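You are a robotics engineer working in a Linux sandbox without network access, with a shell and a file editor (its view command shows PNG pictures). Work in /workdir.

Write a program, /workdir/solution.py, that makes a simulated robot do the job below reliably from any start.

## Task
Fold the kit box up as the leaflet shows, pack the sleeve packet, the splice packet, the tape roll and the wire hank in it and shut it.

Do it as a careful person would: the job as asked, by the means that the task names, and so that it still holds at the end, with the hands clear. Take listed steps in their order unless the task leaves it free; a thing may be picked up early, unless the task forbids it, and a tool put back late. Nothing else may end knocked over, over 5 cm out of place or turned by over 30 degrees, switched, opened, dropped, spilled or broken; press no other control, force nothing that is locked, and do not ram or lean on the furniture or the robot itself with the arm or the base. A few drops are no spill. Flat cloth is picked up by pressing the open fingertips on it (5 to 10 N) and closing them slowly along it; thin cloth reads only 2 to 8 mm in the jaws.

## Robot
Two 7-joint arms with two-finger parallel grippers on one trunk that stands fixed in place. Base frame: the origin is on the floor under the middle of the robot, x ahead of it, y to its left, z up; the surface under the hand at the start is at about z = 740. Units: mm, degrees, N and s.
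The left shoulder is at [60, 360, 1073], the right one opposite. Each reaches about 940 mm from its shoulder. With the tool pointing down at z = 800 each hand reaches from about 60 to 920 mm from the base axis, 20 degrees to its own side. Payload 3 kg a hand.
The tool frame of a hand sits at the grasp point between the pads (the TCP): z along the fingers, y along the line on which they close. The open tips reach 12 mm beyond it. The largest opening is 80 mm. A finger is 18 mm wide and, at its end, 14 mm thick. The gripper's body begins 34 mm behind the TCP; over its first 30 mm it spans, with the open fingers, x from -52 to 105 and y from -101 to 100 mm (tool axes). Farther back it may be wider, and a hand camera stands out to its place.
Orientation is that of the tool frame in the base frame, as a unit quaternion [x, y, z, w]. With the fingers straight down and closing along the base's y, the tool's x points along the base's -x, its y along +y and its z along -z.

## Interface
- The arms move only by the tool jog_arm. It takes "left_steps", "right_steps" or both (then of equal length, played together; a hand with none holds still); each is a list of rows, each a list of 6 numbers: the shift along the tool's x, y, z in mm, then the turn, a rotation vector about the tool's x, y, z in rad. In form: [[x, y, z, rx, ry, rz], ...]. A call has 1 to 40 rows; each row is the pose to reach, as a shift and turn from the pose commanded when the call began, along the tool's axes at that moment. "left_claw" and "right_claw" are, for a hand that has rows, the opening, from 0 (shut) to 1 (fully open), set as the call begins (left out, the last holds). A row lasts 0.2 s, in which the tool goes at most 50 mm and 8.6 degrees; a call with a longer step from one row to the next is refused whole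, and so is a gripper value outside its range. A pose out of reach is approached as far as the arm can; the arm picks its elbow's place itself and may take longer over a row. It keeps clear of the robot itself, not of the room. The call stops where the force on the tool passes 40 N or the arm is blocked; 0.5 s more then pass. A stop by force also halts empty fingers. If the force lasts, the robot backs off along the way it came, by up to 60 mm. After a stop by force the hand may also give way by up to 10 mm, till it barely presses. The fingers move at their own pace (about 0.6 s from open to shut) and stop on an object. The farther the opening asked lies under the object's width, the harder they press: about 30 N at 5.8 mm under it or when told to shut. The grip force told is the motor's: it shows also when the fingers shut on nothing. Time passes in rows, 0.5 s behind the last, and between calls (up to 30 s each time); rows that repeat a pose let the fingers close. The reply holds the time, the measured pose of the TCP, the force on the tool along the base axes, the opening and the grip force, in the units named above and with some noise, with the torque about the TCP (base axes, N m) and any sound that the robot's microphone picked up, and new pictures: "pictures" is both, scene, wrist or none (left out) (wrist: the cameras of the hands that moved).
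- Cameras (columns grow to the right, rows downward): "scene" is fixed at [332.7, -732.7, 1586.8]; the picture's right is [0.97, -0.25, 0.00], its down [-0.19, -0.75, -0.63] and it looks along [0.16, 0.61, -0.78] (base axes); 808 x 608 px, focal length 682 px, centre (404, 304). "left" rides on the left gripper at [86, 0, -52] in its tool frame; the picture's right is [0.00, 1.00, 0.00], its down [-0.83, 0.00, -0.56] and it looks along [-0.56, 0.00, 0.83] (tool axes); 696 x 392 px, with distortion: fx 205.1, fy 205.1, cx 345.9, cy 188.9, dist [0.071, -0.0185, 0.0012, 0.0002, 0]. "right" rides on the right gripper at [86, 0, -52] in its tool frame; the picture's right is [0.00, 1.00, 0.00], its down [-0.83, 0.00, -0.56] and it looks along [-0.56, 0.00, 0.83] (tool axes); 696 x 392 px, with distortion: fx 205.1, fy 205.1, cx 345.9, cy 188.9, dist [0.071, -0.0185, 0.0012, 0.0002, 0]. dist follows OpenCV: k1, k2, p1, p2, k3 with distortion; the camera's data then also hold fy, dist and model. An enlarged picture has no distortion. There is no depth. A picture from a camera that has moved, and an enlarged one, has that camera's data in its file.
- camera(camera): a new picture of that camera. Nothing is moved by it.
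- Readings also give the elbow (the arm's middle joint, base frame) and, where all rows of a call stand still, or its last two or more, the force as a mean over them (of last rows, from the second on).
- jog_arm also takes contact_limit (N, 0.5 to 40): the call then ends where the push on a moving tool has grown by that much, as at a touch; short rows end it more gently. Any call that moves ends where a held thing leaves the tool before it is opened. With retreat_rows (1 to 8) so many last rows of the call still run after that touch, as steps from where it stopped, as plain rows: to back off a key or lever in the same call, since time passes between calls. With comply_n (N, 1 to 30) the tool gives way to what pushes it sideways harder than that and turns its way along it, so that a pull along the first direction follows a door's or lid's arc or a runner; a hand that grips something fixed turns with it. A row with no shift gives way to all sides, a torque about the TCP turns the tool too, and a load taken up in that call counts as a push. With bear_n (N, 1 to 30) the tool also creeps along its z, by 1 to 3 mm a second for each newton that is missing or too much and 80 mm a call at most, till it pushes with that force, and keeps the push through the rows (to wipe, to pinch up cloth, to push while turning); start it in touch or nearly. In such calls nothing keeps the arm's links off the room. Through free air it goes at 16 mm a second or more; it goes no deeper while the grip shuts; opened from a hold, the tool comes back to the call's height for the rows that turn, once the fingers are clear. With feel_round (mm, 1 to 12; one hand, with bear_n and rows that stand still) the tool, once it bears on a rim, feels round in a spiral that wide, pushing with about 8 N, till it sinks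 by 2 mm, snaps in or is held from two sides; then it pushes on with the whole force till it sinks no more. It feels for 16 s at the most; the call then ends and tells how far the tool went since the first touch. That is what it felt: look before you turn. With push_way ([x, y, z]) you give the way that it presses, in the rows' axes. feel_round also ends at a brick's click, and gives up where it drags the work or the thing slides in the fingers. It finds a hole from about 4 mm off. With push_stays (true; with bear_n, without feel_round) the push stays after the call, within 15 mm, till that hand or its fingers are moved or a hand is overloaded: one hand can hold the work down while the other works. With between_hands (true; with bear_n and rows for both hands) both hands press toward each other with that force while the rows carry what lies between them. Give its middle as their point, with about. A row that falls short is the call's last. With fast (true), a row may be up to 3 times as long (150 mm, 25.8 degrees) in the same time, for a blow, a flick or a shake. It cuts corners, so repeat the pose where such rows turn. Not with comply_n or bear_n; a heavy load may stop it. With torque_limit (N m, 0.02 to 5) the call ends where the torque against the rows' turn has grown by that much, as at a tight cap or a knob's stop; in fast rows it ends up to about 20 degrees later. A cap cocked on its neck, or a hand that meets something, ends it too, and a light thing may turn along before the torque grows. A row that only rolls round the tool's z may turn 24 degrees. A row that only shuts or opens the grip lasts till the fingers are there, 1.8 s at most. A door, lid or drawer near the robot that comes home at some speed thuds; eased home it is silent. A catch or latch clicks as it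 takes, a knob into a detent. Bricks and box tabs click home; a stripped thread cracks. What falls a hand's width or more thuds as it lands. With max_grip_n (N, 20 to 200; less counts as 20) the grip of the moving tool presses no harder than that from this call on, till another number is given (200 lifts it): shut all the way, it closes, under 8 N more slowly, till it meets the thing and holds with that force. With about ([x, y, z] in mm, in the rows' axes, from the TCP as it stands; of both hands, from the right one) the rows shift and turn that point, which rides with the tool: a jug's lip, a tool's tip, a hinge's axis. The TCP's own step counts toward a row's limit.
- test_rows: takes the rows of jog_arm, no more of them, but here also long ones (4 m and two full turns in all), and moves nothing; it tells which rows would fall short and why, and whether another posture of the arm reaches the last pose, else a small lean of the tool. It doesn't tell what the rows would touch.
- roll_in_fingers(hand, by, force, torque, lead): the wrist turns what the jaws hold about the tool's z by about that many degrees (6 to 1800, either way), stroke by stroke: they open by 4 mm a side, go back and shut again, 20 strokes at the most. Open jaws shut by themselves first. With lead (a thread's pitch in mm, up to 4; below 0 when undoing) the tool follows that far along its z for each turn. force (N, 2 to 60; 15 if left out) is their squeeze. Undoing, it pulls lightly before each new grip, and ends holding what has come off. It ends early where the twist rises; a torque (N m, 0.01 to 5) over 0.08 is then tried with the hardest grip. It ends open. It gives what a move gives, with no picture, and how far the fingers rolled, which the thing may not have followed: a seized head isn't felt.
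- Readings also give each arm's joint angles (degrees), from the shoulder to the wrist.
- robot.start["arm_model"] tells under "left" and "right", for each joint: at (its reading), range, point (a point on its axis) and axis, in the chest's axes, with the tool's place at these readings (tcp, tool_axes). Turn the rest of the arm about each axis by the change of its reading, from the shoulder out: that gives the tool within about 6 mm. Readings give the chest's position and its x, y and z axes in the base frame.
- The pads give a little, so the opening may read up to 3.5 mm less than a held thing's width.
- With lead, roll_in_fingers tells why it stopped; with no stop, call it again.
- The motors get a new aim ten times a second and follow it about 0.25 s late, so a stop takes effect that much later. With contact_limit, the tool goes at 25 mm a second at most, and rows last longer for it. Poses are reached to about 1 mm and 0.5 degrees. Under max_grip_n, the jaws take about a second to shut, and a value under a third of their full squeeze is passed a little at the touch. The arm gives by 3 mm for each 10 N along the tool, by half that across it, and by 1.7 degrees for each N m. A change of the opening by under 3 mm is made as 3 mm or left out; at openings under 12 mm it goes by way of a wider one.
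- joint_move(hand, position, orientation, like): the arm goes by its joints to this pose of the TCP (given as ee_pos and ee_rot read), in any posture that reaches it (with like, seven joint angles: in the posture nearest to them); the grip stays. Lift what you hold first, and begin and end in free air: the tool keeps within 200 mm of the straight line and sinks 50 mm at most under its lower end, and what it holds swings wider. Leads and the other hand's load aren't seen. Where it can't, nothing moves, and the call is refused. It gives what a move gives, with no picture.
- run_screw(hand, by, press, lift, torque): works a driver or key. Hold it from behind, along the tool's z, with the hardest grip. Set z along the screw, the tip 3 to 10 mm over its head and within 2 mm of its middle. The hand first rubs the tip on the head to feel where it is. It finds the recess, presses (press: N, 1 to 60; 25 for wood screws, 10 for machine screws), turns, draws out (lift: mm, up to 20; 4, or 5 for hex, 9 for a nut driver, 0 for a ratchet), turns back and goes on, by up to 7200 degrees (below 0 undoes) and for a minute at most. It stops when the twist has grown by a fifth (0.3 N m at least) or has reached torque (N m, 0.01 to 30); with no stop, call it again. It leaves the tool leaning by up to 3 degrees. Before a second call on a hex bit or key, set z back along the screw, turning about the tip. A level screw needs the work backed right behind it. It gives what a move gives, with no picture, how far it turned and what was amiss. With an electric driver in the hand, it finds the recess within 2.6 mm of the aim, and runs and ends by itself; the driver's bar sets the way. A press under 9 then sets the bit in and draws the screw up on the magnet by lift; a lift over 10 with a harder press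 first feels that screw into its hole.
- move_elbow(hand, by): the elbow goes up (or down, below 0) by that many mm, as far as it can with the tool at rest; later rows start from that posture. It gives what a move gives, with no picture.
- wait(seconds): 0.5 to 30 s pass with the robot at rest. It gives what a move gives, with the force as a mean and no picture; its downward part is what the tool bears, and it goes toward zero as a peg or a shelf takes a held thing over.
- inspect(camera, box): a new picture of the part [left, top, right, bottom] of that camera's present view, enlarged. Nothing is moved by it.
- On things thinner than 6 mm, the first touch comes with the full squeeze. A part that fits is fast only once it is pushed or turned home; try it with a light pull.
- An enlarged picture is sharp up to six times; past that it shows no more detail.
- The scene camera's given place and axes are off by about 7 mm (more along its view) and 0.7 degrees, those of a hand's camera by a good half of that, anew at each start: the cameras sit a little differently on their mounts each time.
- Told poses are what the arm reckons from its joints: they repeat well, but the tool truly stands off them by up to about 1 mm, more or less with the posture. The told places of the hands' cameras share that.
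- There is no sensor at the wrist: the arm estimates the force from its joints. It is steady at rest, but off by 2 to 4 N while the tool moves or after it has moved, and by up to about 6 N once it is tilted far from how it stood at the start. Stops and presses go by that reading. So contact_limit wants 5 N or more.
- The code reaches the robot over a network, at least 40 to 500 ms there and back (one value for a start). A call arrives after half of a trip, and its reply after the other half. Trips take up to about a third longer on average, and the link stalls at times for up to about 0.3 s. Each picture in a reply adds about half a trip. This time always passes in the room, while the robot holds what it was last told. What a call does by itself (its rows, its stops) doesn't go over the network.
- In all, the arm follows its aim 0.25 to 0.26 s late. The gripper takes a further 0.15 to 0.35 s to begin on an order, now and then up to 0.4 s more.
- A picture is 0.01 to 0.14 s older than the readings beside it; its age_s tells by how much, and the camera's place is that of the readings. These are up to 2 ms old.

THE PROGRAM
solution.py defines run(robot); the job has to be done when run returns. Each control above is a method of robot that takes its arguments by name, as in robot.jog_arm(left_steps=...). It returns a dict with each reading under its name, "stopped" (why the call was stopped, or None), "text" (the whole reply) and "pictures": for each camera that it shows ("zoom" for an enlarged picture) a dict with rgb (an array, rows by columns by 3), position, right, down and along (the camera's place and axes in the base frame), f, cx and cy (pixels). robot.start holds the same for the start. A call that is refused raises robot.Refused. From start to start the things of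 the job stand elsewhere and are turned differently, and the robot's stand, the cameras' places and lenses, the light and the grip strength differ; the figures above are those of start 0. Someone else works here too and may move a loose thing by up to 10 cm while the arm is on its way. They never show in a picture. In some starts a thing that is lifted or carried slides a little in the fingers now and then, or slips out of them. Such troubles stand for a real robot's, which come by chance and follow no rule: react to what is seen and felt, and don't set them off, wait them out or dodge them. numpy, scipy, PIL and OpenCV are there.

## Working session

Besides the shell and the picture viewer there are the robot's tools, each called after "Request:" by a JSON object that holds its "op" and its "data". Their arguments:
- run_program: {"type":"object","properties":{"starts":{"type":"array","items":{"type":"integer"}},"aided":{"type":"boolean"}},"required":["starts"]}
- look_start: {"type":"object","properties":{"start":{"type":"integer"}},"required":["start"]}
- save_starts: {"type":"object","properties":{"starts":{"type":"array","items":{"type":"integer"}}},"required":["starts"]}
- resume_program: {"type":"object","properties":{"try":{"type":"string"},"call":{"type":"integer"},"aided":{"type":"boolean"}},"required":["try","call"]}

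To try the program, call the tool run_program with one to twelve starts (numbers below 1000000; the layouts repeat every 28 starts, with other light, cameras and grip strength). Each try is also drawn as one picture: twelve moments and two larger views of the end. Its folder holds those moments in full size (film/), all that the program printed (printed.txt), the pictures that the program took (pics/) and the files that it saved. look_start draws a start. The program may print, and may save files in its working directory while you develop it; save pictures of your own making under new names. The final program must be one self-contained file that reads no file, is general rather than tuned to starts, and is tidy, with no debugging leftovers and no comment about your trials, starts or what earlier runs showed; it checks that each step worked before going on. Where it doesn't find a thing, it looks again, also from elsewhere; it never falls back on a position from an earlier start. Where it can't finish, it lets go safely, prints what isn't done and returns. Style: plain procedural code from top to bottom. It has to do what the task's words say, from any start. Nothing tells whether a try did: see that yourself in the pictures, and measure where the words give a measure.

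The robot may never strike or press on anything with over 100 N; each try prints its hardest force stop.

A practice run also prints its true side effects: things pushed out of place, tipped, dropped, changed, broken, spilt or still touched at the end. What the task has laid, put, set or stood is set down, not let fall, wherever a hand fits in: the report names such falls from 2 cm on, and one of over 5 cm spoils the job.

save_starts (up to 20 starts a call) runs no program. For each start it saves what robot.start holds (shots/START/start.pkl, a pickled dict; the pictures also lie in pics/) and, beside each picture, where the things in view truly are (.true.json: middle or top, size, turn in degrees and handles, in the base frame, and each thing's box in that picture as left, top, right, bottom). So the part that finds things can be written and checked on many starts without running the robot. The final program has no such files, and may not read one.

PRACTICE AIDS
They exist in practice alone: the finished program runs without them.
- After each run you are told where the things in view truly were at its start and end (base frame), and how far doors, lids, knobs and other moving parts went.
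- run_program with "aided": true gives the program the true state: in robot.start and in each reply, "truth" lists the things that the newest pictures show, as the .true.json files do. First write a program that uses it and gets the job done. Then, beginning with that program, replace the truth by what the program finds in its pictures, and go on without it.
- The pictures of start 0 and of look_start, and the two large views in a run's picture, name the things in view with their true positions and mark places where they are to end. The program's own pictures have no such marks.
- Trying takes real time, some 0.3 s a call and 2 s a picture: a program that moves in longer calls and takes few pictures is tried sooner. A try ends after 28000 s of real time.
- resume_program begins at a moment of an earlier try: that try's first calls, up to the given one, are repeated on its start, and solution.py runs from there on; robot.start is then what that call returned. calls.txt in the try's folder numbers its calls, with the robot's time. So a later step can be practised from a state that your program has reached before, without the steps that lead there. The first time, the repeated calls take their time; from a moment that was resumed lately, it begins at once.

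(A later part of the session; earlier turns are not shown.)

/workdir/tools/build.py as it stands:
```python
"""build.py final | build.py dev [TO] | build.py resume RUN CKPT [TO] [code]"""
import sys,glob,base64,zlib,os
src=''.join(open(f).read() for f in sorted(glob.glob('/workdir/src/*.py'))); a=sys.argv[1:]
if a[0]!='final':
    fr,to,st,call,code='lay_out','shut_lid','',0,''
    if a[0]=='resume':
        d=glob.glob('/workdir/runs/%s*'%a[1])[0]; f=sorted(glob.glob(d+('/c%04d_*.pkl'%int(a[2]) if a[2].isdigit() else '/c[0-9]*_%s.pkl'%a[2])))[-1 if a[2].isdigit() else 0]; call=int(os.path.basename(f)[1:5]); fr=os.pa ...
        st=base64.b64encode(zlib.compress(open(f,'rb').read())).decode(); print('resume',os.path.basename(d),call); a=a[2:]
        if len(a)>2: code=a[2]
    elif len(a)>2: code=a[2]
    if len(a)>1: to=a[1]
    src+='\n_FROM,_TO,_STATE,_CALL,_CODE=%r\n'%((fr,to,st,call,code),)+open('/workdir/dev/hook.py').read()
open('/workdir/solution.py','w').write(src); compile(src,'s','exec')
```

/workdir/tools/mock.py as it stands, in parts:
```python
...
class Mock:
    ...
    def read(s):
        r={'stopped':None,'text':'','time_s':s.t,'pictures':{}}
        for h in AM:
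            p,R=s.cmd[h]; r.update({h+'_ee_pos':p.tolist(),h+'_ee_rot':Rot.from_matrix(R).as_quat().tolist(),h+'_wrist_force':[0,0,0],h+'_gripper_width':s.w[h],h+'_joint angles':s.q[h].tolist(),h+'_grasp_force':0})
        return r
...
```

```bash
cd /workdir && cat src/60_shut.py src/90_run.py
```

```text
# ---------------------------------------------------------------- shutting the lid

def hold_tray():
    if lid_slope() < 110:
        # Jaws that all but shut on the front wall put the tray exactly where it is taken to be.
        straddle_front()
        move({FRONT: still(FRONT, 4)}, jaws={FRONT: 12})
        move({FRONT: still(FRONT, 3) + [raised(front_grip(), 70)]}, mm=15, jaws={FRONT: 40})
    hold_down(FRONT, 0, -87, 14, lean=40, jaws=50, top=56)


def leave_tray():
    move({FRONT: [at((0, -90, 72), across(FRONT, 40))]}, mm=10)
    move({FRONT: [at((0, -250, 85), across(FRONT, 28))]})
    sync(FRONT)


def prop_lid():
    """Raise the lid by its flap, so that the back wall's crease holds it off the table again."""
    slope = lid_slope() if lid_slope() > 5 else 1
    move({BACK: [at((0, 380, 130 + 4 * slope), DOWN), flap_grip(slope + 1, 58, 75)]}, jaws={BACK: 38 + 2 * slope})
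    hold_tray()
    move({BACK: [flap_grip(slope, 58, 24)]}, mm=15)
    pinch(BACK, 0.8, 6, 20)
    move({BACK: [flap_grip(back, 58 - back / 6.5, 24 + back / 60) for back in np.linspace(slope, 84, 8)]}, mm=15)
    wait(5 + slope / 2)
    move({BACK: [flap_grip(back, 70 - back / 3.5, 25) for back in range(77, 30, -11)]}, mm=15)
    move({BACK: still(BACK, 4) + [flap_grip(33, 60, 90)]}, mm=15, jaws={BACK: 50})
    leave_tray()


def crease_lid():
    """Push the lid over with one finger behind its end, so that its crease takes a fold and it stays up."""
    def pose(back, lid, off=0, radius=160):
        slope = back + lid
        return at(lid_point(back, lid, radius, 1.5 + off), along(np.interp(slope, (23, 65, 135, 175), (82, 40, 40, 0))), leading(70))

    lid = fold('lid')
    back = max(fold('back wall'), 19.5 - lid)
    start = pose(back, lid, 8)
    move({BACK: [at((0, 420, 280), along(30)), backed_off(start, 80)]}, jaws={BACK: 70})
    hold_tray()
    move({BACK: [start]}, mm=15)
    move({BACK: [pose(degrees, lid) for degrees in np.linspace(back, 90, 7)] + [pose(91, max(lid, degrees)) for degrees in (10, 20, 30, 38)]}, mm=12, deg=5)
    leave_tray()
    move({BACK: [pose(90, degrees) for degrees in (48, 58, 68, 78)]}, mm=10)
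    wait(5)
    move({BACK: [pose(*step) for step in ((88, 68), (82, 60), (74, 54), (65, 49), (56, 44), (48, 40), (40, 36))]}, mm=12)
    move({BACK: [pose(36, 32, 15), backed_off(pose(36, 32, 15), 70)]}, mm=15)


def tuck():
    """Hold back wall and lid in the open jaws of one hand, push the flap in with the other and press the lid home."""
    def fork(back, lid, lean):
        # Starting low on the lid keeps the rear finger under the back wall's top edge, on which it would catch.
        radius = np.interp(lid, (42, 70), (65, 71))
        outer = FINGER * (lean < 180 - back - lid)
        return at(lid_point(back, lid, radius + outer, 1.5), along(lean), trailing(80 + 2 * outer))

    def nudge(point):
        return at(point, across(FRONT, 28), (-9, 0, 12))

    move({BACK: [at((0, 320, 280), along(40)), at((0, 230, 118), along(50), trailing(80 + 2 * FINGER))]}, jaws={BACK: 80})
    hold_tray()
    move({BACK: [fork(*step) for step in ((40, 37, 50), (55, 38, 50), (70, 39, 50), (82, 40, 50), (90, 42, 50))]}, mm=10)
    leave_tray()
    move({BACK: [fork(*step) for step in ((90, 52, 42), (90, 63, 34), (90, 74, 27))]}, mm=5, deg=3)
    if force(BACK)[2] > 18:
        raise RuntimeError('the lid is caught on its way down')
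    move({FRONT: [nudge(flap_point(90, 74, 45, 34, 1.5))]}, mm=15)
    move({FRONT: [nudge(flap_point(90, 74, flap, 34, 1.5)) for flap in (70, 88, 103)]}, mm=3)
    move({BACK: [fork(90, 78, 24)], FRONT: [nudge(flap_point(90, 78, 101, 32, 1.5))]}, mm=2)
    move({FRONT: [nudge((0, -100, 66)), nudge((0, -200, 100))]}, mm=10)
    move({BACK: [fork(90, 84, 18), fork(90, 92, 12)]}, mm=2, deg=2)
    wait(3)
    move({BACK: [at(where(BACK) + [0, by, by], along(12)) for by in (8, 60)]}, mm=10)


def press_lid():
    move({FRONT: [at((0, -60, 110), across(FRONT, 14))]}, jaws={FRONT: 50})
    move({FRONT: [at((0, -60, 51), across(FRONT, 14))]}, mm=1.5, contact_limit=12)
    ease_off(FRONT)


def shut_lid():
    spread_elbows()
    for _ in range(10):
        slope = lid_slope()
        attempt(prop_lid if slope < 18 else crease_lid if slope < 68 else tuck if slope < 165 else press_lid)
        look_from_above()
        if lid_slope() > 155:
            look({'back wall': [88], 'lid': range(92, 60, -2)}, {'flap': range(90, 19, -10)})
            if lid_slope() > 176 and fold('flap') > 70:
                return
    raise RuntimeError('the lid does not stay shut')


def run(robot):
    state.update(robot=robot, reply=robot.start, aim={}, mirror=1, things={}, fallen=set(), load=None, clicks=0, edge=0,
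                 cast={side: np.zeros(2) for side in SIDES},
                 model={'place': np.zeros(3), 'left': np.zeros(7), 'right': np.zeros(7)})
    expect(dict.fromkeys(PANELS, 0))
    sync(*SIDES)
    steps = [(lay_out, 'laying the blank out'), (raise_sides, 'raising the side walls'), (turn_ears_in, 'turning the ears in'),
             (lock_front, 'locking the front wall'), (shape_lid, 'folding the back wall, the wings and the flap'),
             (pack, 'packing the things'), (shut_lid, 'shutting the lid')]
    for index, (step, _) in enumerate(steps):
        try:
            if not attempt(step):
                step()
        except (RuntimeError, robot.Refused) as trouble:
            print(f"Stopped, as {trouble}. Not done: {', '.join(what for _, what in steps[index:])}.")
            let_go()
            return
    print('The kit box is folded, packed and shut.')
```

```bash
cd /workdir && python tools/build.py final && wc solution.py && python -m pyflakes solution.py 2>&1 | head; grep -n "open(\|truth\|pickle\|print(" solution.py; python - <<'E'
import ast,collections
t=ast.parse(open('/workdir/solution.py').read())
defs=[n.name for n in t.body if isinstance(n,ast.FunctionDef)]+[x.id for n in t.body if isinstance(n,ast.Assign) for tg in n.targets for x in ast.walk(tg) if isinstance(x,ast.Name)]
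used=collections.Counter(n.id for n in ast.walk(t) if isinstance(n,ast.Name) and isinstance(n.ctx,ast.Load))
print('unused',[d for d in defs if not used[d]])
E
```

```text
 1756 10432 78494 solution.py
python3.13: No module named pyflakes
809:def footprint(name, place, margin=0):
817:    x, y, _ = footprint(name, place, 25).T
818:    return x.min() > state['edge'] and state['ends'][0] < y.min() and y.max() < state['ends'][1] and is_free(footprint(name, place, margin), name)
967:        clear = may_lie(name, spot, 30) and not in_the_way(footprint(name, spot, 14), target)
1079:        if in_the_way(footprint(name, place), target):
1753:            print(f"Stopped, as {trouble}. Not done: {', '.join(what for _, what in steps[index:])}.")
1756:    print('The kit box is folded, packed and shut.')
unused ['run']
```

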